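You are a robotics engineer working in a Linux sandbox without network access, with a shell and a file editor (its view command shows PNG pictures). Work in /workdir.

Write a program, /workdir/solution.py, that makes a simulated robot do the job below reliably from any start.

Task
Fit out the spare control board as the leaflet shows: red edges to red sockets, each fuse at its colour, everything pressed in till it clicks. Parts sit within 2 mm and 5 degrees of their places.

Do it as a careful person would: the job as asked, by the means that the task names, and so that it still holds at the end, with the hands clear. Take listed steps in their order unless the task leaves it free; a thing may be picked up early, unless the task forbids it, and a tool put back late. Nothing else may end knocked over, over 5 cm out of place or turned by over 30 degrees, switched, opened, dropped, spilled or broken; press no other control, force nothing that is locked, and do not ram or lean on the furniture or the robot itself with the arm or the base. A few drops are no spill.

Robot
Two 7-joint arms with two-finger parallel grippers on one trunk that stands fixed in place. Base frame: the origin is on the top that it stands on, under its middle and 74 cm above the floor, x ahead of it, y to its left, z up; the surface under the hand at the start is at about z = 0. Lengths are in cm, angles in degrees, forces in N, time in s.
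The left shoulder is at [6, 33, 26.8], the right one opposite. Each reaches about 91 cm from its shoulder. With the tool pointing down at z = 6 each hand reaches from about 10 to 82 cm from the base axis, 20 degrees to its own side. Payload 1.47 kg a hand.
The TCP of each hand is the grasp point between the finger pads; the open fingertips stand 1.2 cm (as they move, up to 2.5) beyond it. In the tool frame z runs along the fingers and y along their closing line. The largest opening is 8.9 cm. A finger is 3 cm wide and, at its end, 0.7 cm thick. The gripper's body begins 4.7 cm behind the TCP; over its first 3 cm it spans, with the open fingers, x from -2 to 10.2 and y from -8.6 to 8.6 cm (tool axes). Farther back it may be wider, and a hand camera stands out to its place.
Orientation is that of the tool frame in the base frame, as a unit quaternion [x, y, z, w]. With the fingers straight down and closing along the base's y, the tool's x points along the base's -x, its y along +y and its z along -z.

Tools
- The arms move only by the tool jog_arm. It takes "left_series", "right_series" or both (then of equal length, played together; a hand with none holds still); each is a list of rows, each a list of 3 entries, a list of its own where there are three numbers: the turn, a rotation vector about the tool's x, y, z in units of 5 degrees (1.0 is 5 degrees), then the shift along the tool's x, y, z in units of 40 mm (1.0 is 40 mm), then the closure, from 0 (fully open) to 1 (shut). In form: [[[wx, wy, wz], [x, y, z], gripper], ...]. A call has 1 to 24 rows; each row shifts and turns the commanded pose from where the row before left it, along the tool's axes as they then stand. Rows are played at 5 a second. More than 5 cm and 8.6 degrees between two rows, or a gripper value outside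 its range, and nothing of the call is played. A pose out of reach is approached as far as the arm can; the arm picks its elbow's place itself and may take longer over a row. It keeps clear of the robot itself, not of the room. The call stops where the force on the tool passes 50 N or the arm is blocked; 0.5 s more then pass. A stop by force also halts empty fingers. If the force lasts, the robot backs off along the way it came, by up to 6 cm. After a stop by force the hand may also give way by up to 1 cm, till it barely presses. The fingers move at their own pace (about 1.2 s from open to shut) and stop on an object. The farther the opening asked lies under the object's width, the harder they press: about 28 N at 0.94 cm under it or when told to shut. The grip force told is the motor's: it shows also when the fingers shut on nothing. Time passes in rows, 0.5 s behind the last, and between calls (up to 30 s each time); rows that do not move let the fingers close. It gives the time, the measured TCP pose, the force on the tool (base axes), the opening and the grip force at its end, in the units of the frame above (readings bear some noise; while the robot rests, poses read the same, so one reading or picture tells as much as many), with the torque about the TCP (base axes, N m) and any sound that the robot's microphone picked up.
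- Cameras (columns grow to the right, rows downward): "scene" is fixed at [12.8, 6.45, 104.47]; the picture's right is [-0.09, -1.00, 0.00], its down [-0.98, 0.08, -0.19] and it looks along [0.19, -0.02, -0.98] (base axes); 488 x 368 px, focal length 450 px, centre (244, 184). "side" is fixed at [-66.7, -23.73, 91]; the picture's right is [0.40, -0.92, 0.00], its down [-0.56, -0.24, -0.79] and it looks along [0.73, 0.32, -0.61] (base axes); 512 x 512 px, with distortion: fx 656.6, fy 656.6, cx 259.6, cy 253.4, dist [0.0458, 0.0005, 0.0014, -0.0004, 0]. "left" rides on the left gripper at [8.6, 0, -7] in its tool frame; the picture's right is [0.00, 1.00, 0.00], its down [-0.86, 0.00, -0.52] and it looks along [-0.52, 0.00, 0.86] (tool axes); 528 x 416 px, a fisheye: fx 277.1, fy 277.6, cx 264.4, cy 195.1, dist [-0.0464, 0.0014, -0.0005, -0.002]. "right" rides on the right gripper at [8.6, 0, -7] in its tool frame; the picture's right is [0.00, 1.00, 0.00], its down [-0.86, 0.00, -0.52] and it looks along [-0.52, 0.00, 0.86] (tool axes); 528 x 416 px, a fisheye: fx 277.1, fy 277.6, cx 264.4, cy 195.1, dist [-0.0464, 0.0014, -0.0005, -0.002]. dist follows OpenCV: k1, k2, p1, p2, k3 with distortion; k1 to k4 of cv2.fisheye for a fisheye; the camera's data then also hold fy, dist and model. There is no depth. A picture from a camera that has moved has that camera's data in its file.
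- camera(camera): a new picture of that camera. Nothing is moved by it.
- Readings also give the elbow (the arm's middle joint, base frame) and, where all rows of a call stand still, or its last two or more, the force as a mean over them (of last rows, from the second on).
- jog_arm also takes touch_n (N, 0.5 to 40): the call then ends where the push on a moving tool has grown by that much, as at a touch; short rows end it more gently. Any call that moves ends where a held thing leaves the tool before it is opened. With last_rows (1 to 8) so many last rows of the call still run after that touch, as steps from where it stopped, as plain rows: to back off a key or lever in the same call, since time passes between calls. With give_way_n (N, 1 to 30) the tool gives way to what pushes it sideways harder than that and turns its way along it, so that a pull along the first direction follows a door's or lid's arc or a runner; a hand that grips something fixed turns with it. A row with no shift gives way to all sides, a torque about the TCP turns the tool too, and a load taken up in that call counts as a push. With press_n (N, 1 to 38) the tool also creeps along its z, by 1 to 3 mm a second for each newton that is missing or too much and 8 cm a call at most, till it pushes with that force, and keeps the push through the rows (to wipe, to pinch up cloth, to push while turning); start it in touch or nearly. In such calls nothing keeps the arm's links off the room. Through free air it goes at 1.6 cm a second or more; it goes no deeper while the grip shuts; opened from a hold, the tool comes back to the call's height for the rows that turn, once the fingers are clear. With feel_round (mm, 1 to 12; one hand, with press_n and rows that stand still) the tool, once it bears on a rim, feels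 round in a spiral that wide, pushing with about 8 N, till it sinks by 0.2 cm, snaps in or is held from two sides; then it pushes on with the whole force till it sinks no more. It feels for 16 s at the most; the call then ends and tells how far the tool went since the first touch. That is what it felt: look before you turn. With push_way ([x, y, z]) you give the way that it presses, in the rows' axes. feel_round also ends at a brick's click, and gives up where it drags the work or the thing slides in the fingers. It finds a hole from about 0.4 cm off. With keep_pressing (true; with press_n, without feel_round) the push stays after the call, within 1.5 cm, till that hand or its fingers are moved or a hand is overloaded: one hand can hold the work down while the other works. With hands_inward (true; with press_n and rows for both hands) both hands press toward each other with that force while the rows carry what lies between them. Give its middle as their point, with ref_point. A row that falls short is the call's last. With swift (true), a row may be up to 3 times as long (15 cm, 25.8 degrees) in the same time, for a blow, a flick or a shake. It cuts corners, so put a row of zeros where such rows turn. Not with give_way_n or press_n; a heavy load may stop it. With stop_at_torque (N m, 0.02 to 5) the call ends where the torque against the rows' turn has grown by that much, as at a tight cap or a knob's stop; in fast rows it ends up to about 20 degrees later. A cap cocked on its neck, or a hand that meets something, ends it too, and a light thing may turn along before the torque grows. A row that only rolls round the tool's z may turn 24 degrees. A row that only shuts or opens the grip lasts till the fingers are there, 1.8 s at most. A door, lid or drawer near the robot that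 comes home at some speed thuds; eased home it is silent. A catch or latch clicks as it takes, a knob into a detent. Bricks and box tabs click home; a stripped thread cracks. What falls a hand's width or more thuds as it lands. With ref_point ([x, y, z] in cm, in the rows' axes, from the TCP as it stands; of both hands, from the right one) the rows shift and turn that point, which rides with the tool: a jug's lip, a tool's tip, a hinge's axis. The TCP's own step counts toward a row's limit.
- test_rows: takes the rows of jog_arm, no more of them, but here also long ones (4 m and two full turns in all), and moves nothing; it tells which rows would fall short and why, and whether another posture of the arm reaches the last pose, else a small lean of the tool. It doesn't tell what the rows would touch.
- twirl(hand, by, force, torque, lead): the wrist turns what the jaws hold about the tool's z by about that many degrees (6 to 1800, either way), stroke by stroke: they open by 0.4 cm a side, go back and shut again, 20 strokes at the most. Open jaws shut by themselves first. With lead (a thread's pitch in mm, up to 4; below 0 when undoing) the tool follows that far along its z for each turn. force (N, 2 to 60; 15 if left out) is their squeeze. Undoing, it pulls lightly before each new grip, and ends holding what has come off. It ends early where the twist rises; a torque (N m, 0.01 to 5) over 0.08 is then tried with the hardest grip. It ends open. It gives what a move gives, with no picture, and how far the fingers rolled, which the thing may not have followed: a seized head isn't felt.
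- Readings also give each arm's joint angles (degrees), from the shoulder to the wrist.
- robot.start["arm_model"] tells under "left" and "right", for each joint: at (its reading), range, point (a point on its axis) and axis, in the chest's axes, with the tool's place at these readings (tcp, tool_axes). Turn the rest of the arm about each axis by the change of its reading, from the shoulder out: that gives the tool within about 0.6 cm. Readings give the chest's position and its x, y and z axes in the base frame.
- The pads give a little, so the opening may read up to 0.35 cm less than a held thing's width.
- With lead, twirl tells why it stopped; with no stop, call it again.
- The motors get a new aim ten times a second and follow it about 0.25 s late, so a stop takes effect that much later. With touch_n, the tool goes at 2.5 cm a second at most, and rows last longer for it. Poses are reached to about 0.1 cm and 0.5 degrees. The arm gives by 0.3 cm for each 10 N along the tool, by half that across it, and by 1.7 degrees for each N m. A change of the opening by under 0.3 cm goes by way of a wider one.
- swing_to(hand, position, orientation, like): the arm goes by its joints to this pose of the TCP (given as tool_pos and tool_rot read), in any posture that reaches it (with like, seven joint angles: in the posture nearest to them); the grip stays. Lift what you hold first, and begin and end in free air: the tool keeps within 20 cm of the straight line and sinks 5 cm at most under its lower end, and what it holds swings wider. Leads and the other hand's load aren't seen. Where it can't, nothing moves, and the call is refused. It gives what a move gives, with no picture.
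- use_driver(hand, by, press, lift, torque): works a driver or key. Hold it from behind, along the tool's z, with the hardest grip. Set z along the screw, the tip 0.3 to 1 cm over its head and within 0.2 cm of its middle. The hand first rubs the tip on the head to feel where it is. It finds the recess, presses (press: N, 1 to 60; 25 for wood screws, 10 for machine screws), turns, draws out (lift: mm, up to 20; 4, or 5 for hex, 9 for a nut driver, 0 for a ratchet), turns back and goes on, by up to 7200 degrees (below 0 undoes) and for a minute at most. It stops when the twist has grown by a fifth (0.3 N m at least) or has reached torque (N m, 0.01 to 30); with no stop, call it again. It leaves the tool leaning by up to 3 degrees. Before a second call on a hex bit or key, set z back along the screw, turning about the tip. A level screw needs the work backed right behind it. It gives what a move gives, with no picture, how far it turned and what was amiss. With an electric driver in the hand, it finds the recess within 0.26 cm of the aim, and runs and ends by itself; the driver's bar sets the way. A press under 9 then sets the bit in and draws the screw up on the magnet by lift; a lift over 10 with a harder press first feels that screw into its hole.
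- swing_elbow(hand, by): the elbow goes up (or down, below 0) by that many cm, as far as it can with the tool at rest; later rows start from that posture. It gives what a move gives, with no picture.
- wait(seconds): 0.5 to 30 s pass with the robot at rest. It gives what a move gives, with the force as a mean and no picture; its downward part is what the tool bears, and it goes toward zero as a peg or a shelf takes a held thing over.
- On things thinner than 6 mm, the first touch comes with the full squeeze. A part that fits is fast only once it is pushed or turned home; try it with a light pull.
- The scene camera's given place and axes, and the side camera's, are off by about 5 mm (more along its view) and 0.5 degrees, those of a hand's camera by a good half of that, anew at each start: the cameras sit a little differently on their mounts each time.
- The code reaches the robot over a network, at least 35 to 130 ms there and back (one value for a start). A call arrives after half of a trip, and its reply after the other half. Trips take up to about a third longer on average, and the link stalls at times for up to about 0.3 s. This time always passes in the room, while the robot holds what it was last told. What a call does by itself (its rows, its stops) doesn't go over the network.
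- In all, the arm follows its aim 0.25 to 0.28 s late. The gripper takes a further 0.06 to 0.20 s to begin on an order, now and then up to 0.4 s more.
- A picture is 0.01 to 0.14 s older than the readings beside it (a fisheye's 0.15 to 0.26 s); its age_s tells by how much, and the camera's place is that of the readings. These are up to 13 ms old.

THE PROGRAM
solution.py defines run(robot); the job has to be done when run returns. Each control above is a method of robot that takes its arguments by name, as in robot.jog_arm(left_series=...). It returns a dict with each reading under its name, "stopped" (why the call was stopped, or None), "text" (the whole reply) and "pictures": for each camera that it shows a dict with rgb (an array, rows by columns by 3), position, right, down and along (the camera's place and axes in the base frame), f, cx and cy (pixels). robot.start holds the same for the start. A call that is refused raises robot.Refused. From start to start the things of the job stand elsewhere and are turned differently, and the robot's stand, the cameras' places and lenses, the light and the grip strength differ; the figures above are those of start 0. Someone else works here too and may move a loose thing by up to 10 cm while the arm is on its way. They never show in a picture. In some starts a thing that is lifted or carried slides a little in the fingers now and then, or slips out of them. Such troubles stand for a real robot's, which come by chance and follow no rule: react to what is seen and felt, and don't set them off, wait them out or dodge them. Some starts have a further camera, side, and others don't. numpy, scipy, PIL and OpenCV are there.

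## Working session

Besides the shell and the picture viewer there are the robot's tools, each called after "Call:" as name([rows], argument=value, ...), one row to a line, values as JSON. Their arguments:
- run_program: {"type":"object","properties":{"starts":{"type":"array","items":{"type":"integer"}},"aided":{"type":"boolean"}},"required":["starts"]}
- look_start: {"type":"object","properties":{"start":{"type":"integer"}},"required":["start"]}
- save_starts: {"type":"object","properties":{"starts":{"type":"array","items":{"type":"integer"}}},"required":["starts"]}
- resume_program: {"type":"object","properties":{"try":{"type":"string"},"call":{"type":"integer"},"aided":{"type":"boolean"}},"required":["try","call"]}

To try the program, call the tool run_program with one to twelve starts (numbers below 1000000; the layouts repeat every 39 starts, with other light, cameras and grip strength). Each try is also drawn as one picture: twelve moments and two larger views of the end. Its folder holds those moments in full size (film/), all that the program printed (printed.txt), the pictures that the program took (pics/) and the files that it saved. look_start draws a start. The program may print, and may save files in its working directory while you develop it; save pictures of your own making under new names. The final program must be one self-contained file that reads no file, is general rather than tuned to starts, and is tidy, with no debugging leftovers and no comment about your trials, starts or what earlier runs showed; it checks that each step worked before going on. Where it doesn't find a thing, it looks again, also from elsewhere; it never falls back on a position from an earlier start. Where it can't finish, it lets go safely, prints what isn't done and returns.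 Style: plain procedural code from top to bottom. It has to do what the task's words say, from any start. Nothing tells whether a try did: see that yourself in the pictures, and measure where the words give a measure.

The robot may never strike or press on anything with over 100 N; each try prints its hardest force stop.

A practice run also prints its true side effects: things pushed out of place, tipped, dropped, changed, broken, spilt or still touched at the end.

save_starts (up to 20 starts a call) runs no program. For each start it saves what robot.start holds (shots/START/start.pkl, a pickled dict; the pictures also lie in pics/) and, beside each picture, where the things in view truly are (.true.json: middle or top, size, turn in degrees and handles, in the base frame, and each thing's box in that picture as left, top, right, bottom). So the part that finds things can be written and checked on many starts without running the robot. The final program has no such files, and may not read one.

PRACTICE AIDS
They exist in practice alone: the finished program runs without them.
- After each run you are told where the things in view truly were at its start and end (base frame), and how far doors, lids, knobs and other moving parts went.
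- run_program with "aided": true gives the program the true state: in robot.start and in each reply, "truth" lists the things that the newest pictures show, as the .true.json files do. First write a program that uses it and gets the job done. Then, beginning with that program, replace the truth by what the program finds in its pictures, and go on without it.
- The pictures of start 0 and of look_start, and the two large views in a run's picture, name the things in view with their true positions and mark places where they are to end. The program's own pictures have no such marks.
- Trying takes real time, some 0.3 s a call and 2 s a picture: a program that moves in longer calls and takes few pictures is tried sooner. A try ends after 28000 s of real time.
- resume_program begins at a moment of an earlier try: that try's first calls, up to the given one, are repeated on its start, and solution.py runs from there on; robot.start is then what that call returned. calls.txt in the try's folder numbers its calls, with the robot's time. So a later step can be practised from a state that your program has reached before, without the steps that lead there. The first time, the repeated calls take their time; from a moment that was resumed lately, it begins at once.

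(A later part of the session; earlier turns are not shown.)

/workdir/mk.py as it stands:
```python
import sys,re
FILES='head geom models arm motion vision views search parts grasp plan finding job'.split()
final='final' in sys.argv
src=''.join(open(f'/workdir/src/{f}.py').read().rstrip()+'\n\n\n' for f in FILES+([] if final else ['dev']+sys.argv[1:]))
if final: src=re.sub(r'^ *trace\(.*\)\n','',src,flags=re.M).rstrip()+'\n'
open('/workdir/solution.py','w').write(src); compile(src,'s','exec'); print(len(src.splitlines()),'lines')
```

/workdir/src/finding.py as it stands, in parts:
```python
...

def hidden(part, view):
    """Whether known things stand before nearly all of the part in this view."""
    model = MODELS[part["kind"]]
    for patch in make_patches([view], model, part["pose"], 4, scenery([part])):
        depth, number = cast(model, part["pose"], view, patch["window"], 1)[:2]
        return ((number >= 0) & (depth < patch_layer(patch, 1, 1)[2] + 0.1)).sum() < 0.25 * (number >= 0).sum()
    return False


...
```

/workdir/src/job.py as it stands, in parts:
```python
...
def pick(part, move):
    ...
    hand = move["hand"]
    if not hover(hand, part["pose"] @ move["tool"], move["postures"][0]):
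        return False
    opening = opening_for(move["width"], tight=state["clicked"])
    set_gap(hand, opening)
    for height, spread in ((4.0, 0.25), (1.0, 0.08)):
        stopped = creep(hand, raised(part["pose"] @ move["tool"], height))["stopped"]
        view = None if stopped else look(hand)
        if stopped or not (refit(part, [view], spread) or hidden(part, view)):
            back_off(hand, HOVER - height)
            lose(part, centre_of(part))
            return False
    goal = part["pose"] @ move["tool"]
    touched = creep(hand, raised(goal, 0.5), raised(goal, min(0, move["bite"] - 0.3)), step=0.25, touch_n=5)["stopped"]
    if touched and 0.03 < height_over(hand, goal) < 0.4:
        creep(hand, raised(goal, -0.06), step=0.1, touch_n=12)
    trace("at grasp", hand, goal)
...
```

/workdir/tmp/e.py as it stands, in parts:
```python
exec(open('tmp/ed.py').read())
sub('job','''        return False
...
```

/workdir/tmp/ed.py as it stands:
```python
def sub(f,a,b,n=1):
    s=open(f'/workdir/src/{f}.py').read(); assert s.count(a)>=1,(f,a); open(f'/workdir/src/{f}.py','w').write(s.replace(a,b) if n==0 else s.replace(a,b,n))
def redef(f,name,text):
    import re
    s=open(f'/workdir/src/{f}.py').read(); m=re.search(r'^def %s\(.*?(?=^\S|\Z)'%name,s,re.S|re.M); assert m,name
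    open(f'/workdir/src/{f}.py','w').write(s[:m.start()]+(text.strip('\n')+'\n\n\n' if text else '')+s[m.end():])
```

```bash
cd /workdir && python mk.py final && python tmp/lint.py; awk 'length>120' solution.py | wc -l; grep -n "trace\|DEV\|open(\|pickle\|import " solution.py; grep -n '#\|"""' solution.py | grep -i "start\|trial\|run \|tried\|earlier\|test\|debug" | cut -c1-160; head -20 solution.py; grep -n "print(" solution.py
```

```text
2716 lines
unused top run
UNDEFINED jog step
UNDEFINED jog rest
UNDEFINED creep step
UNDEFINED creep rest
UNDEFINED creep touch_n
shadows compare hidden
shadows open_view hidden
keys once ['push_way', 'press_n', 'rest', 'red hole', '_series']
0
8:import time
10:import cv2
11:import numpy as np
12:from scipy.ndimage import gaussian_filter
13:from scipy.spatial.transform import Rotation
1313:    """Starts a new map of the bench, in the board's axes, of the things that are not yet recognised."""
1372:    """The shortest turn that takes one direction onto another."""
1952:    """A picture of the target, from a side that the earlier views have not had; None if no hand gets near."""
"""Fits out the spare control board: five drivers, three fuses, terminal block, radio, host module and fan bridge.

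The hands' cameras find the board, the leaflet and the loose parts by fitting box models to their pictures.
Each part is picked up, turned over if need be (from hand to hand, or by way of the bench), lined up over its
socket, pressed in till it clicks, and looked at once more. Lengths are in cm and angles in degrees.
"""

import time

import cv2
import numpy as np
from scipy.ndimage import gaussian_filter
from scipy.spatial.transform import Rotation

# All that is known of the robot and the things round it.
state = {}


# ---------------------------------------------------------------- geometry

2671:            print(f"Trouble with the {kind}: {mishap}")
2707:        print("The board was not found; nothing is fitted.")
2711:            print("Not fitted:", ", ".join(kind for kind, _, _ in STEPS[number:]))
2714:        print("All parts are fitted.")
```

```bash
cd /workdir && python - <<'E'
exec(open('tmp/ed.py').read())
sub('finding','def hidden(part, view):','def screened(part, view):')
sub('job','or hidden(part, view))','or screened(part, view))')
E
python mk.py final; grep -n "time\.\b\|time\.[a-z]" solution.py; python tmp/lint.py | grep -v UNDEF; sed -n '/^def look(/,/^def /p' solution.py
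```

```text
2716 lines
1006:    time.sleep(settle)
unused top run
keys once ['red hole', 'rest', 'push_way', 'press_n', '_series']
def look(hand, settle=0.7):
    time.sleep(settle)
    picture = state["robot"].camera(camera=hand)["pictures"][hand]
    view = make_view(hand, picture)
    state["tool"][hand] = view["tool"]
    return view


def fit(model, T, views, levels, anchor=None, screens=(), pad=10):
```

Call:
run_program(starts=[1000,1001,1002,1003,1004,1005,1006,1007,1008,1009,1010,1011])

```text
start 1000: the program ran to its end; ended at 954 s after 539 calls; force stops 0; side effects: none; picture: runs/034_start1000/film.png
truly, at the start (base frame, cm): axis driver middle [53.2, 30.5, 1.1], turned -145.0 degrees; axis driver middle [46.3, 6.3, 1.1], turned 150.0 degrees; axis driver middle [15.7, 19.1, 1.1], turned 84.0 degrees; axis driver middle [51.7, 22.6, 1.7], turned -39.0 degrees; extruder driver middle [44.5, 25.2, 1.1], turned -66.0 degrees; blade fuse middle [13.8, 23.9, 0.3], turned 44.0 degrees; blade fuse middle [6.5, 17.7, 0.3], turned 47.0 degrees; blade fuse middle [11.6, 13.8, 0.3], turned -98.0 degrees; host module middle [16.9, -13.6, 1.8], turned 59.0 degrees; radio module middle [29.0, -1.1, 0.7], turned -7.0 degrees; terminal block middle [2.9, 10.4, 1.1], turned 22.0 degrees; fan bridge middle [37.8, -1.4, 2.0], turned -138.0 degrees; leaflet middle [49.1, -12.3, 13.3], turned -135.0 degrees; driver holder middle [52.0, 17.8, 0.7], turned -140.0 degrees; module holder middle [16.8, -13.3, 0.7], turned -152.0 degrees
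truly, at the end (base frame, cm): axis driver middle [30.1, 8.9, 2.9], turned -135.0 degrees; axis driver middle [33.1, 11.9, 2.9], turned -135.0 degrees; axis driver middle [28.6, 7.4, 2.9], turned -135.0 degrees; axis driver middle [31.6, 10.4, 2.9], turned -135.0 degrees; extruder driver middle [27.2, 5.9, 2.9], turned -135.0 degrees; blade fuse middle [22.4, 5.8, 2.6], turned -135.0 degrees; blade fuse middle [21.2, 6.9, 2.6], turned -135.0 degrees; blade fuse middle [20.1, 8.0, 2.6], turned -135.0 degrees; host module middle [28.3, 14.2, 2.8], turned -135.0 degrees; radio module middle [24.2, 10.3, 2.5], turned -134.0 degrees; terminal block middle [24.7, 3.3, 2.7], turned -135.0 degrees; fan bridge middle [30.1, 8.9, 3.7], turned 45.0 degrees; leaflet middle [49.1, -12.3, 13.3], turned -135.0 degrees; module holder middle [16.8, -13.3, 0.7], turned -152.0 degrees
All parts are fitted.

start 1001: the program ran to its end; ended at 1984 s after 1016 calls; force stops 0; side effects: none; picture: runs/034_start1001/film.png
truly, at the start (base frame, cm): axis driver middle [21.3, 28.9, 1.1], turned -57.0 degrees; axis driver middle [37.1, 44.6, 1.1], turned 148.0 degrees; axis driver middle [31.9, 26.4, 0.7], turned -172.0 degrees; axis driver middle [30.4, 35.9, 1.1], turned -161.0 degrees; extruder driver middle [58.9, 42.3, 1.1], turned -164.0 degrees; blade fuse middle [17.2, 20.9, 0.3], turned -19.0 degrees; blade fuse middle [7.7, 11.7, 0.3], turned -92.0 degrees; blade fuse middle [14.3, 9.5, 0.3], turned -116.0 degrees; host module middle [30.6, -6.0, 1.0], turned -117.0 degrees; radio module middle [17.3, -1.3, 1.5], turned -176.0 degrees; terminal block middle [48.0, 16.7, 1.1], turned -165.0 degrees; fan bridge middle [43.8, 6.0, 2.0], turned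 -133.0 degrees; leaflet middle [58.6, -0.1, 13.3], turned -131.0 degrees; module holder middle [20.9, -0.4, 0.7], turned -135.0 degrees; driver holder middle [51.3, 30.1, 0.7], turned -135.0 degrees
truly, at the end (base frame, cm): axis driver middle [40.2, 19.0, 2.9], turned -135.0 degrees; axis driver middle [37.2, 16.0, 2.9], turned -135.0 degrees; axis driver middle [38.7, 17.5, 2.9], turned -135.0 degrees; axis driver middle [35.7, 14.5, 2.9], turned -135.0 degrees; extruder driver middle [34.2, 13.0, 2.9], turned -135.0 degrees; blade fuse middle [29.5, 12.9, 2.6], turned 45.0 degrees; blade fuse middle [28.3, 14.0, 2.6], turned -135.0 degrees; blade fuse middle [27.1, 15.1, 2.6], turned 45.0 degrees; host module middle [35.3, 21.3, 2.8], turned -135.0 degrees; radio module middle [31.4, 17.3, 2.5], turned -134.0 degrees; terminal block middle [31.8, 10.3, 2.7], turned -135.0 degrees; fan bridge middle [28.1, 55.6, 2.0], turned -68.0 degrees; leaflet middle [58.8, -0.4, 13.3], turned -131.0 degrees; module holder middle [20.9, -0.4, 0.7], turned -135.0 degrees
Not fitted: fan bridge

start 1002: the program ran to its end; ended at 1086 s after 604 calls; force stops 0; side effects: none; picture: runs/034_start1002/film.png
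truly, at the start (base frame, cm): axis driver middle [46.8, 43.8, 1.1], turned 143.0 degrees; axis driver middle [62.5, 27.4, 1.1], turned 13.0 degrees; axis driver middle [40.2, 3.9, 1.1], turned 133.0 degrees; axis driver middle [59.2, 17.8, 1.1], turned -118.0 degrees; extruder driver middle [54.8, 21.6, 1.1], turned 179.0 degrees; blade fuse middle [9.3, 13.6, 0.3], turned 171.0 degrees; blade fuse middle [10.8, 9.5, 0.3], turned 45.0 degrees; blade fuse middle [19.7, 24.2, 0.3], turned 11.0 degrees; host module middle [28.9, 23.0, 1.3], turned -56.0 degrees; radio module middle [30.5, -9.2, 0.7], turned 137.0 degrees; terminal block middle [35.6, -2.1, 1.1], turned 76.0 degrees; fan bridge middle [48.5, 11.8, 2.0], turned 44.0 degrees; leaflet middle [58.2, -1.4, 13.3], turned -136.0 degrees; driver holder middle [51.3, 30.1, 0.7], turned -135.0 degrees; module holder middle [20.9, -0.4, 0.7], turned -135.0 degrees
truly, at the end (base frame, cm): axis driver middle [38.7, 17.5, 2.9], turned -135.0 degrees; axis driver middle [35.7, 14.5, 2.9], turned -135.0 degrees; axis driver middle [37.2, 16.0, 2.9], turned -135.0 degrees; axis driver middle [40.2, 19.0, 2.9], turned -135.0 degrees; extruder driver middle [34.2, 13.0, 2.9], turned -135.0 degrees; blade fuse middle [29.4, 12.8, 2.6], turned -135.0 degrees; blade fuse middle [28.3, 14.1, 2.6], turned 45.0 degrees; blade fuse middle [27.2, 15.1, 2.7], turned 44.0 degrees; host module middle [35.3, 21.3, 2.8], turned -135.0 degrees; radio module middle [31.3, 17.3, 2.5], turned -135.0 degrees; terminal block middle [31.8, 10.3, 2.7], turned -135.0 degrees; fan bridge middle [37.2, 16.0, 3.7], turned 45.0 degrees; leaflet middle [58.2, -1.4, 13.3], turned -136.0 degrees; module holder middle [20.9, -0.4, 0.7],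 turned -135.0 degrees
All parts are fitted.

start 1003: the program ran to its end; ended at 892 s after 495 calls; force stops 0; side effects: none; picture: runs/034_start1003/film.png
truly, at the start (base frame, cm): axis driver middle [44.4, 27.1, 1.1], turned -120.0 degrees; axis driver middle [23.6, 30.7, 1.1], turned -51.0 degrees; axis driver middle [21.8, 26.6, 1.1], turned 50.0 degrees; axis driver middle [27.6, 50.3, 1.1], turned -53.0 degrees; extruder driver middle [17.3, 24.3, 1.1], turned -174.0 degrees; blade fuse middle [20.5, 3.1, 0.3], turned 111.0 degrees; blade fuse middle [18.0, -2.2, 0.3], turned 42.0 degrees; blade fuse middle [27.5, 7.3, 1.5], turned 139.0 degrees; host module middle [50.7, -9.5, 1.0], turned 22.0 degrees; radio module middle [14.2, 14.3, 0.7], turned 117.0 degrees; terminal block middle [24.2, 13.1, 1.1], turned -42.0 degrees; fan bridge middle [44.9, 10.3, 2.0], turned 155.0 degrees; module holder middle [35.0, -5.5, 0.7], turned -90.0 degrees; leaflet middle [63.4, 16.0, 13.3], turned -90.0 degrees; driver holder middle [35.0, 37.5, 0.7], turned -90.0 degrees
truly, at the end (base frame, cm): axis driver middle [35.0, 21.8, 2.9], turned -90.0 degrees; axis driver middle [35.0, 17.6, 2.9], turned -90.0 degrees; axis driver middle [35.0, 19.7, 2.9], turned -90.0 degrees; axis driver middle [35.0, 15.5, 2.9], turned -90.0 degrees; extruder driver middle [35.0, 13.4, 2.9], turned -90.0 degrees; blade fuse middle [31.7, 9.8, 2.6], turned 89.0 degrees; blade fuse middle [30.1, 9.9, 2.6], turned 91.0 degrees; blade fuse middle [28.5, 9.9, 2.7], turned -89.0 degrees; host module middle [29.9, 20.0, 2.9], turned -90.0 degrees; radio module middle [30.0, 14.4, 2.5], turned -90.0 degrees; terminal block middle [35.2, 9.8, 2.7],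 turned -90.0 degrees; fan bridge middle [35.0, 17.6, 3.7], turned 90.0 degrees; guide wheel middle [33.5, -50.0, 0.5], turned -90.0 degrees; round spacer middle [39.5, -62.0, 0.5], turned -90.0 degrees; guide wheel middle [33.5, -62.0, 0.5], turned -90.0 degrees; slotted rail middle [46.0, -67.0, 1.0], turned -90.0 degrees
All parts are fitted.

start 1004: the program ran to its end; ended at 841 s after 477 calls; force stops 0; side effects: none; picture: runs/034_start1004/film.png
truly, at the start (base frame, cm): axis driver middle [43.0, 19.9, 1.1], turned -111.0 degrees; axis driver middle [23.2, 28.7, 1.1], turned -14.0 degrees; axis driver middle [15.6, 2.9, 1.1], turned 178.0 degrees; axis driver middle [26.2, 7.5, 1.7], turned 108.0 degrees; extruder driver middle [21.8, 35.4, 1.1], turned -120.0 degrees; blade fuse middle [24.0, -5.1, 0.3], turned -61.0 degrees; blade fuse middle [31.6, -14.4, 0.5], turned 3.0 degrees; blade fuse middle [10.0, 4.6, 0.3], turned 141.0 degrees; host module middle [46.7, 6.6, 1.0], turned 96.0 degrees; radio module middle [54.4, -7.8, 0.7], turned -100.0 degrees; terminal block middle [22.4, -13.2, 1.1], turned 68.0 degrees; fan bridge middle [18.2, 15.6, 2.0], turned -58.0 degrees; module holder middle [35.0, -5.5, 0.7], turned -90.0 degrees; driver holder middle [35.0, 37.5, 0.7], turned -90.0 degrees; leaflet middle [62.7, 22.9, 13.3], turned -92.0 degrees
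truly, at the end (base frame, cm): axis driver middle [35.0, 15.5, 2.9], turned -90.0 degrees; axis driver middle [35.0, 19.7, 2.9], turned -90.0 degrees; axis driver middle [35.0, 17.6, 2.9], turned -90.0 degrees; axis driver middle [35.0, 21.8, 2.9], turned -90.0 degrees; extruder driver middle [35.0, 13.4, 2.9], turned -90.0 degrees; blade fuse middle [31.7, 9.8, 2.6], turned 90.0 degrees; blade fuse middle [30.1, 9.8, 2.6], turned 90.0 degrees; blade fuse middle [28.5, 9.9, 2.6], turned 88.0 degrees; host module middle [29.9, 20.0, 2.8], turned -90.0 degrees; radio module middle [30.0, 14.4, 2.6], turned -90.0 degrees; terminal block middle [35.2, 9.8, 2.7], turned -90.0 degrees; fan bridge middle [35.0, 17.6, 3.7], turned -90.0 degrees; guide wheel middle [33.5, -50.0, 0.5], turned -90.0 degrees; round spacer middle [39.5, -62.0, 0.5], turned -90.0 degrees; guide wheel middle [33.5, -62.0, 0.5], turned -90.0 degrees; slotted rail middle [46.0, -67.0, 1.0], turned -90.0 degrees
All parts are fitted.

start 1005: the program ran to its end; ended at 942 s after 534 calls; force stops 0; side effects: none; picture: runs/034_start1005/film.png
truly, at the start (base frame, cm): axis driver middle [20.5, 29.2, 1.0], turned -18.0 degrees; axis driver middle [22.1, 19.3, 1.1], turned -50.0 degrees; axis driver middle [47.6, 42.0, 1.1], turned 140.0 degrees; axis driver middle [35.5, 33.2, 1.1], turned -7.0 degrees; extruder driver middle [40.8, 28.2, 1.1], turned -54.0 degrees; blade fuse middle [44.2, -8.3, 0.3], turned -84.0 degrees; blade fuse middle [19.6, -14.5, 0.3], turned -75.0 degrees; blade fuse middle [25.0, -6.0, 0.3], turned -13.0 degrees; host module middle [14.3, 19.3, 1.0], turned -64.0 degrees; radio module middle [44.4, 14.3, 0.7], turned -88.0 degrees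; terminal block middle [45.8, -1.4, 1.1], turned 0.0 degrees; fan bridge middle [45.4, 8.5, 2.0], turned 2.0 degrees; leaflet middle [63.4, 16.0, 13.3], turned -90.0 degrees; module holder middle [35.0, -5.5, 0.7], turned -90.0 degrees; driver holder middle [25.3, 41.0, 0.7], turned -92.0 degrees
truly, at the end (base frame, cm): axis driver middle [35.0, 19.7, 2.9], turned -90.0 degrees; axis driver middle [35.0, 21.8, 2.9], turned -90.0 degrees; axis driver middle [35.0, 15.5, 2.9], turned -90.0 degrees; axis driver middle [35.0, 17.6, 2.9], turned -90.0 degrees; extruder driver middle [35.0, 13.4, 2.9], turned -90.0 degrees; blade fuse middle [31.7, 9.9, 2.7], turned 89.0 degrees; blade fuse middle [30.1, 10.0, 2.6], turned -91.0 degrees; blade fuse middle [28.5, 9.8, 2.7], turned -91.0 degrees; host module middle [29.9, 20.0, 2.8], turned -90.0 degrees; radio module middle [29.9, 14.4, 2.5], turned -91.0 degrees; terminal block middle [35.2, 9.8, 2.7], turned -90.0 degrees; fan bridge middle [35.0, 17.6, 3.7], turned -90.0 degrees; guide wheel middle [33.5, -50.0, 0.5], turned -90.0 degrees; round spacer middle [39.5, -62.0, 0.5], turned -90.0 degrees; guide wheel middle [33.5, -62.0, 0.5], turned -90.0 degrees; slotted rail middle [46.0, -67.0, 1.0], turned -90.0 degrees
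All parts are fitted.

start 1006: the program ran to its end; ended at 966 s after 540 calls; force stops 1, the hardest at 50 N; side effects: none; picture: runs/034_start1006/film.png
truly, at the start (base frame, cm): axis driver middle [44.2, 13.6, 1.1], turned 97.0 degrees; axis driver middle [40.6, 17.4, 1.1], turned 177.0 degrees; axis driver middle [26.6, 34.6, 1.1], turned 42.0 degrees; axis driver middle [41.1, 12.5, 0.7], turned 172.0 degrees; extruder driver middle [49.0, 19.4, 1.1], turned -151.0 degrees; blade fuse middle [19.7, 4.8, 0.3], turned 164.0 degrees; blade fuse middle [21.7, 13.1, 0.3], turned -31.0 degrees; blade fuse middle [29.0, 4.9, 0.3], turned -90.0 degrees; host module middle [15.3, 15.2, 1.0], turned 4.0 degrees; radio module middle [21.2, -21.1, 0.7], turned -48.0 degrees; terminal block middle [20.4, 27.6, 1.1], turned 161.0 degrees; fan bridge middle [45.3, 4.4, 2.0], turned -97.0 degrees; module holder middle [35.0, -5.5, 0.7], turned -90.0 degrees; leaflet middle [62.5, 9.6, 13.3], turned -92.0 degrees; driver holder middle [35.0, 37.5, 0.7], turned -90.0 degrees
truly, at the end (base frame, cm): axis driver middle [35.0, 17.6, 2.9], turned -90.0 degrees; axis driver middle [35.0, 21.8, 2.9], turned -90.0 degrees; axis driver middle [35.0, 15.5, 2.9], turned -90.0 degrees; axis driver middle [35.0, 19.7, 2.9], turned -90.0 degrees; extruder driver middle [35.0, 13.4, 2.9], turned -90.0 degrees; blade fuse middle [31.7, 10.0, 2.6], turned 90.0 degrees; blade fuse middle [30.1, 9.9, 2.7], turned -90.0 degrees; blade fuse middle [28.5, 10.0, 2.7], turned 90.0 degrees; host module middle [29.9, 20.0, 2.8], turned -90.0 degrees; radio module middle [30.0, 14.4, 2.5], turned -90.0 degrees; terminal block middle [35.2, 9.8, 2.7], turned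 -90.0 degrees; fan bridge middle [35.0, 17.6, 3.7], turned 90.0 degrees; guide wheel middle [33.5, -50.0, 0.5], turned -90.0 degrees; round spacer middle [39.5, -62.0, 0.5], turned -90.0 degrees; guide wheel middle [33.5, -62.0, 0.5], turned -90.0 degrees; slotted rail middle [46.0, -67.0, 1.0], turned -90.0 degrees
All parts are fitted.

start 1007: the program ran to its end; ended at 868 s after 478 calls; force stops 0; side effects: none; picture: runs/034_start1007/film.png
truly, at the start (base frame, cm): axis driver middle [26.5, 30.4, 1.1], turned 150.0 degrees; axis driver middle [49.0, 7.7, 1.1], turned 179.0 degrees; axis driver middle [40.2, 38.7, 1.1], turned -87.0 degrees; axis driver middle [50.7, 24.2, 1.7], turned -178.0 degrees; extruder driver middle [49.3, 34.5, 0.7], turned -103.0 degrees; blade fuse middle [10.2, -10.6, 0.9], turned 177.0 degrees; blade fuse middle [17.4, -18.4, 0.3], turned -33.0 degrees; blade fuse middle [6.9, 10.1, 0.3], turned -138.0 degrees; host module middle [17.3, 15.6, 1.0], turned -114.0 degrees; radio module middle [12.4, 21.7, 0.7], turned -128.0 degrees; terminal block middle [32.1, -2.1, 1.1], turned 27.0 degrees; fan bridge middle [27.0, -10.6, 2.0], turned 28.0 degrees; leaflet middle [49.1, -12.3, 13.3], turned -135.0 degrees; driver holder middle [43.3, 23.5, 0.7], turned -135.0 degrees; module holder middle [12.3, -9.7, 0.7], turned -134.0 degrees
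truly, at the end (base frame, cm): axis driver middle [33.1, 11.9, 2.9], turned -135.0 degrees; axis driver middle [28.6, 7.4, 2.9], turned -135.0 degrees; axis driver middle [31.6, 10.4, 2.9], turned -136.0 degrees; axis driver middle [30.1, 8.9, 2.9], turned -134.0 degrees; extruder driver middle [27.2, 5.9, 2.9], turned -135.0 degrees; blade fuse middle [22.4, 5.8, 2.6], turned 45.0 degrees; blade fuse middle [21.3, 7.0, 2.6], turned -135.0 degrees; blade fuse middle [20.1, 8.1, 2.6], turned -135.0 degrees; host module middle [28.2, 14.2, 2.8], turned -136.0 degrees; radio module middle [24.3, 10.2, 2.6], turned -133.0 degrees; terminal block middle [24.7, 3.3, 2.7], turned -135.0 degrees; fan bridge middle [30.1, 8.9, 3.7], turned 45.0 degrees; leaflet middle [49.1, -12.3, 13.3], turned -135.0 degrees; module holder middle [12.3, -9.7, 0.7], turned -134.0 degrees
All parts are fitted.

start 1008: the program ran to its end; ended at 914 s after 499 calls; force stops 0; side effects: none; picture: runs/034_start1008/film.png
truly, at the start (base frame, cm): axis driver middle [19.5, 19.8, 1.1], turned -110.0 degrees; axis driver middle [40.9, 28.1, 0.7], turned 99.0 degrees; axis driver middle [31.3, 44.8, 1.1], turned -102.0 degrees; axis driver middle [18.1, 36.2, 1.1], turned -130.0 degrees; extruder driver middle [23.7, 17.5, 0.7], turned 24.0 degrees; blade fuse middle [36.9, -9.6, 0.9], turned 75.0 degrees; blade fuse middle [25.2, -7.1, 0.3], turned 163.0 degrees; blade fuse middle [26.5, -1.7, 0.3], turned 30.0 degrees; host module middle [45.6, 4.6, 1.0], turned -17.0 degrees; radio module middle [16.9, -7.6, 0.7], turned -2.0 degrees; terminal block middle [18.1, 6.2, 1.1], turned -84.0 degrees; fan bridge middle [47.4, 19.9, 2.0], turned 98.0 degrees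; driver holder middle [40.5, 38.9, 0.7], turned -94.0 degrees; module holder middle [38.0, -9.4, 0.7], turned -92.0 degrees; leaflet middle [63.4, 16.0, 13.3], turned -90.0 degrees
truly, at the end (base frame, cm): axis driver middle [35.0, 19.7, 2.9], turned -90.0 degrees; axis driver middle [35.0, 21.8, 2.9], turned -90.0 degrees; axis driver middle [35.0, 15.5, 2.9], turned -90.0 degrees; axis driver middle [35.0, 17.6, 2.9], turned -90.0 degrees; extruder driver middle [35.0, 13.4, 2.9], turned -90.0 degrees; blade fuse middle [31.7, 10.0, 2.7], turned 90.0 degrees; blade fuse middle [30.1, 9.9, 2.6], turned 90.0 degrees; blade fuse middle [28.5, 9.9, 2.6], turned 90.0 degrees; host module middle [30.0, 20.0, 2.9], turned -90.0 degrees; radio module middle [30.0, 14.4, 2.5], turned -90.0 degrees; terminal block middle [35.2, 9.8, 2.7], turned -90.0 degrees; fan bridge middle [35.0, 17.6, 3.7], turned -90.0 degrees; guide wheel middle [33.5, -50.0, 0.5], turned -90.0 degrees; round spacer middle [39.5, -62.0, 0.5], turned -90.0 degrees; guide wheel middle [33.5, -62.0, 0.5], turned -90.0 degrees; slotted rail middle [46.0, -67.0, 1.0], turned -90.0 degrees
All parts are fitted.

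start 1009: the program ran to its end; ended at 1142 s after 601 calls; force stops 0; side effects: none; picture: runs/034_start1009/film.png
truly, at the start (base frame, cm): axis driver middle [49.2, 10.6, 1.1], turned -5.0 degrees; axis driver middle [47.7, 27.7, 1.7], turned 82.0 degrees; axis driver middle [42.4, 43.7, 1.1], turned -38.0 degrees; axis driver middle [62.8, 38.7, 1.1], turned 146.0 degrees; extruder driver middle [65.0, 29.8, 1.1], turned -13.0 degrees; blade fuse middle [11.5, -1.3, 0.3], turned 98.0 degrees; blade fuse middle [8.0, -6.5, 0.3], turned 158.0 degrees; blade fuse middle [20.3, -5.4, 0.9], turned -41.0 degrees; host module middle [25.0, 10.4, 1.3], turned -136.0 degrees; radio module middle [19.1, -11.2, 1.3], turned 19.0 degrees; terminal block middle [39.5, 11.4, 1.1], turned -124.0 degrees; fan bridge middle [27.5, 32.4, 2.0], turned -61.0 degrees; leaflet middle [56.5, -3.6, 13.3], turned -137.0 degrees; driver holder middle [51.1, 28.9, 0.7], turned -141.0 degrees; module holder middle [19.5, -5.6, 0.7], turned -159.0 degrees
truly, at the end (base frame, cm): axis driver middle [35.7, 14.5, 2.9], turned -135.0 degrees; axis driver middle [40.2, 19.0, 2.9], turned -135.0 degrees; axis driver middle [38.7, 17.5, 2.9], turned -135.0 degrees; axis driver middle [37.2, 16.0, 2.9], turned -135.0 degrees; extruder driver middle [34.2, 13.0, 2.9], turned -135.0 degrees; blade fuse middle [29.5, 12.9, 2.6], turned 45.0 degrees; blade fuse middle [28.3, 14.0, 2.6], turned -135.0 degrees; blade fuse middle [27.1, 15.1, 2.6], turned -135.0 degrees; host module middle [35.3, 21.3, 2.8], turned -135.0 degrees; radio module middle [31.4, 17.3, 2.5], turned -136.0 degrees; terminal block middle [31.8, 10.3, 2.7], turned -135.0 degrees; fan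 bridge middle [37.2, 16.0, 3.7], turned 45.0 degrees; leaflet middle [56.5, -3.6, 13.3], turned -137.0 degrees; module holder middle [19.5, -5.6, 0.7], turned -159.0 degrees
All parts are fitted.

start 1010: the program ran to its end; ended at 908 s after 505 calls; force stops 0; side effects: none; picture: runs/034_start1010/film.png
truly, at the start (base frame, cm): axis driver middle [29.2, 27.2, 1.1], turned -115.0 degrees; axis driver middle [50.2, 16.2, 1.1], turned -11.0 degrees; axis driver middle [39.7, 39.0, 1.1], turned -161.0 degrees; axis driver middle [35.3, 26.2, 1.1], turned -26.0 degrees; extruder driver middle [23.4, 31.2, 1.1], turned 45.0 degrees; blade fuse middle [11.7, -7.5, 0.9], turned 173.0 degrees; blade fuse middle [31.1, -3.3, 0.3], turned 158.0 degrees; blade fuse middle [35.7, 3.0, 0.3], turned -25.0 degrees; host module middle [17.9, 2.3, 1.6], turned 127.0 degrees; radio module middle [10.4, 3.9, 0.7], turned 159.0 degrees; terminal block middle [6.9, 14.4, 1.1], turned -164.0 degrees; fan bridge middle [17.3, 22.0, 2.0], turned -157.0 degrees; leaflet middle [56.1, -3.4, 13.3], turned -134.0 degrees; driver holder middle [47.7, 26.5, 0.7], turned -135.0 degrees; module holder middle [17.3, -3.9, 0.7], turned -135.0 degrees
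truly, at the end (base frame, cm): axis driver middle [36.6, 15.4, 2.9], turned -135.0 degrees; axis driver middle [32.2, 11.0, 2.9], turned -135.0 degrees; axis driver middle [35.1, 13.9, 2.9], turned -135.0 degrees; axis driver middle [33.7, 12.4, 2.9], turned -135.0 degrees; extruder driver middle [30.7, 9.5, 2.9], turned -135.0 degrees; blade fuse middle [25.9, 9.4, 2.6], turned -135.0 degrees; blade fuse middle [24.8, 10.5, 2.6], turned 46.0 degrees; blade fuse middle [23.7, 11.6, 2.6], turned 45.0 degrees; host module middle [31.8, 17.7, 2.9], turned -135.0 degrees; radio module middle [27.8, 13.8, 2.5], turned -135.0 degrees; terminal block middle [28.3, 6.8, 2.7], turned -135.0 degrees; fan bridge middle [33.7, 12.4, 3.7], turned -135.0 degrees; leaflet middle [56.1, -3.4, 13.3], turned -134.0 degrees; module holder middle [17.3, -3.9, 0.7], turned -135.0 degrees
All parts are fitted.

start 1011: the program ran to its end; ended at 1208 s after 698 calls; force stops 0; side effects: none; picture: runs/034_start1011/film.png
truly, at the start (base frame, cm): axis driver middle [49.2, 24.7, 1.1], turned 132.0 degrees; axis driver middle [43.0, 47.4, 0.7], turned -133.0 degrees; axis driver middle [58.3, 28.5, 1.1], turned 166.0 degrees; axis driver middle [34.8, -6.5, 1.1], turned -23.0 degrees; extruder driver middle [56.0, 16.2, 1.1], turned 103.0 degrees; blade fuse middle [16.7, 4.6, 0.9], turned -72.0 degrees; blade fuse middle [22.6, -8.3, 0.3], turned -130.0 degrees; blade fuse middle [34.5, 2.7, 0.3], turned 29.0 degrees; host module middle [16.4, 15.2, 1.0], turned 113.0 degrees; radio module middle [29.8, 22.7, 1.0], turned 46.0 degrees; terminal block middle [8.1, 3.1, 1.1], turned 122.0 degrees; fan bridge middle [43.0, 7.0, 2.0], turned -143.0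 degrees; leaflet middle [56.1, -5.2, 13.3], turned -135.0 degrees; driver holder middle [39.8, 37.7, 0.7], turned -114.0 degrees; module holder middle [20.2, 1.9, 0.7], turned -134.0 degrees
truly, at the end (base frame, cm): axis driver middle [40.2, 19.0, 2.9], turned -135.0 degrees; axis driver middle [35.7, 14.5, 2.9], turned -135.0 degrees; axis driver middle [38.7, 17.5, 2.9], turned -135.0 degrees; axis driver middle [37.2, 16.0, 2.9], turned -135.0 degrees; extruder driver middle [34.2, 13.0, 2.9], turned -135.0 degrees; blade fuse middle [29.5, 12.9, 2.6], turned 45.0 degrees; blade fuse middle [28.3, 14.0, 2.6], turned 45.0 degrees; blade fuse middle [27.2, 15.2, 2.6], turned 45.0 degrees; host module middle [35.3, 21.3, 2.9], turned -135.0 degrees; radio module middle [31.3, 17.3, 2.5], turned -135.0 degrees; terminal block middle [31.8, 10.3, 2.7], turned -135.0 degrees; fan bridge middle [37.2, 16.0, 3.7], turned -135.0 degrees; leaflet middle [56.1, -5.2, 13.3], turned -135.0 degrees; driver holder middle [39.8, 37.7, 0.7], turned -114.0 degrees
All parts are fitted.
```

```bash
cd /workdir && ls runs | tail -14 && ls runs/034_start1001 && cat runs/034_start1001/printed.txt | head -20 && wc -l runs/034_start1001/calls.txt && ls runs/034_start1001/pics | wc -l && cmp solution.py runs/034_start1000/solution.py && echo same
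```

```text
033_start97
033_start99
034_start1000
034_start1001
034_start1002
034_start1003
034_start1004
034_start1005
034_start1006
034_start1007
034_start1008
034_start1009
034_start1010
034_start1011
calls.txt
film
film.png
pics
printed.txt
solution.py
Not fitted: fan bridge
1014 runs/034_start1001/calls.txt
494
same
```

View /workdir/runs/034_start1001/film.png

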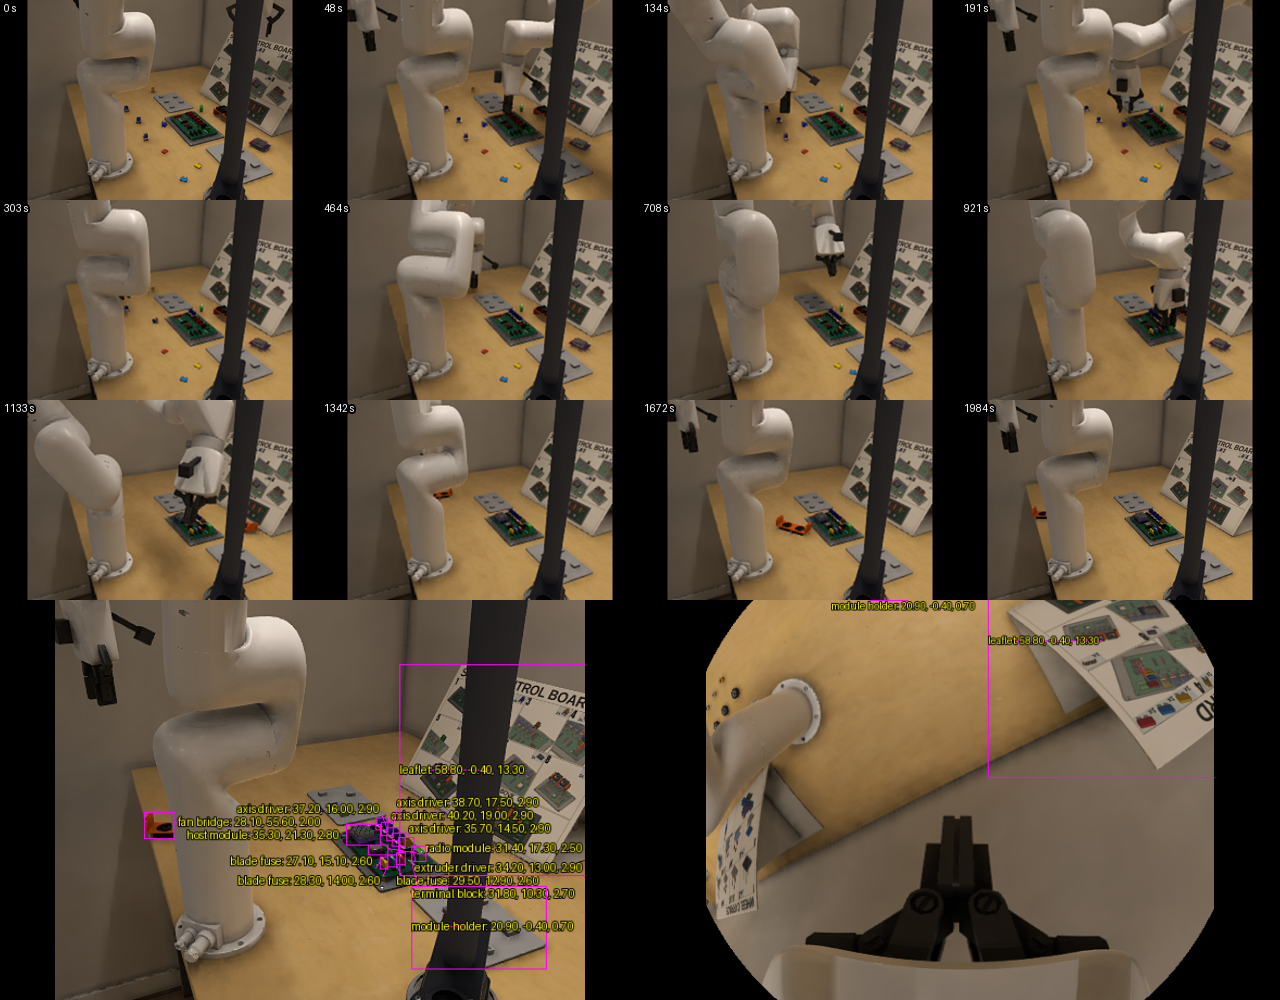

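```bash
cd /workdir && head -c 900 runs/034_start1001/calls.txt; echo; for s in 1000 1001 1002 1003 1004 1005 1006 1007 1008 1009 1010 1011; do echo $s $(grep -c -i "left the tool\|leaves the tool\|left it" runs/034_start$s/calls.txt) $(grep -c -i thud runs/034_start$s/calls.txt) $(tail -1 runs/034_start$s/calls.txt | cut -c1-40); done
```

```text
1 1.9 s jog_arm
2 2.7 s camera
3 4.5 s jog_arm
4 5.3 s camera
5 9.6 s swing_to
6 11.2 s swing_to
7 12.7 s swing_to
8 13.5 s camera
9 16.5 s swing_to
10 18.3 s swing_to
11 19.1 s camera
12 22.1 s swing_to
13 22.9 s camera
14 25.3 s swing_to
15 27.1 s swing_to
16 27.9 s camera
17 29.4 s swing_to
18 30.2 s camera
19 31.7 s swing_to
20 32.5 s camera
21 34.9 s swing_to
22 36.5 s swing_to
23 38.2 s swing_to
24 40.0 s swing_to
25 40.8 s camera
26 44.0 s swing_to
27 44.8 s camera
28 47.5 s swing_to
29 49.2 s swing_to
30 50.0 s swing_to
31 50.8 s camera
32 53.2 s swing_to
33 54.8 s swing_to
34 56.3 s swing_to
35 57.9 s swing_to
36 59.8 s swing_to
37 60.6 s camera
38 62.0 s swing_to
39 63.4 s swing_to
40 64.2 s camera
41 65.8 s swing_to
42 66.6 s camera
43 87.6 s swing_to
44 88.4 s camera
45 90.0 s swing_to
46 91.5 s swing_to
47 92.3 s camera
48 99.6 s swing_to
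49 100.4 s camera
50 102.4 s swing_t
1000 0 0 538 954.3 s swing_to
1001 0 0 1014 1983.7 s swing_to
1002 0 0 602 1085.5 s swing_to
1003 0 0 493 891.9 s swing_to
1004 0 0 477 841.0 s swing_to
1005 0 0 532 942.4 s swing_to
1006 0 0 540 966.0 s swing_to
1007 0 0 478 867.4 s swing_to
1008 0 0 496 913.6 s swing_to
1009 0 0 601 1141.7 s swing_to
1010 0 0 504 907.5 s swing_to
1011 0 0 694 1207.6 s swing_to
```

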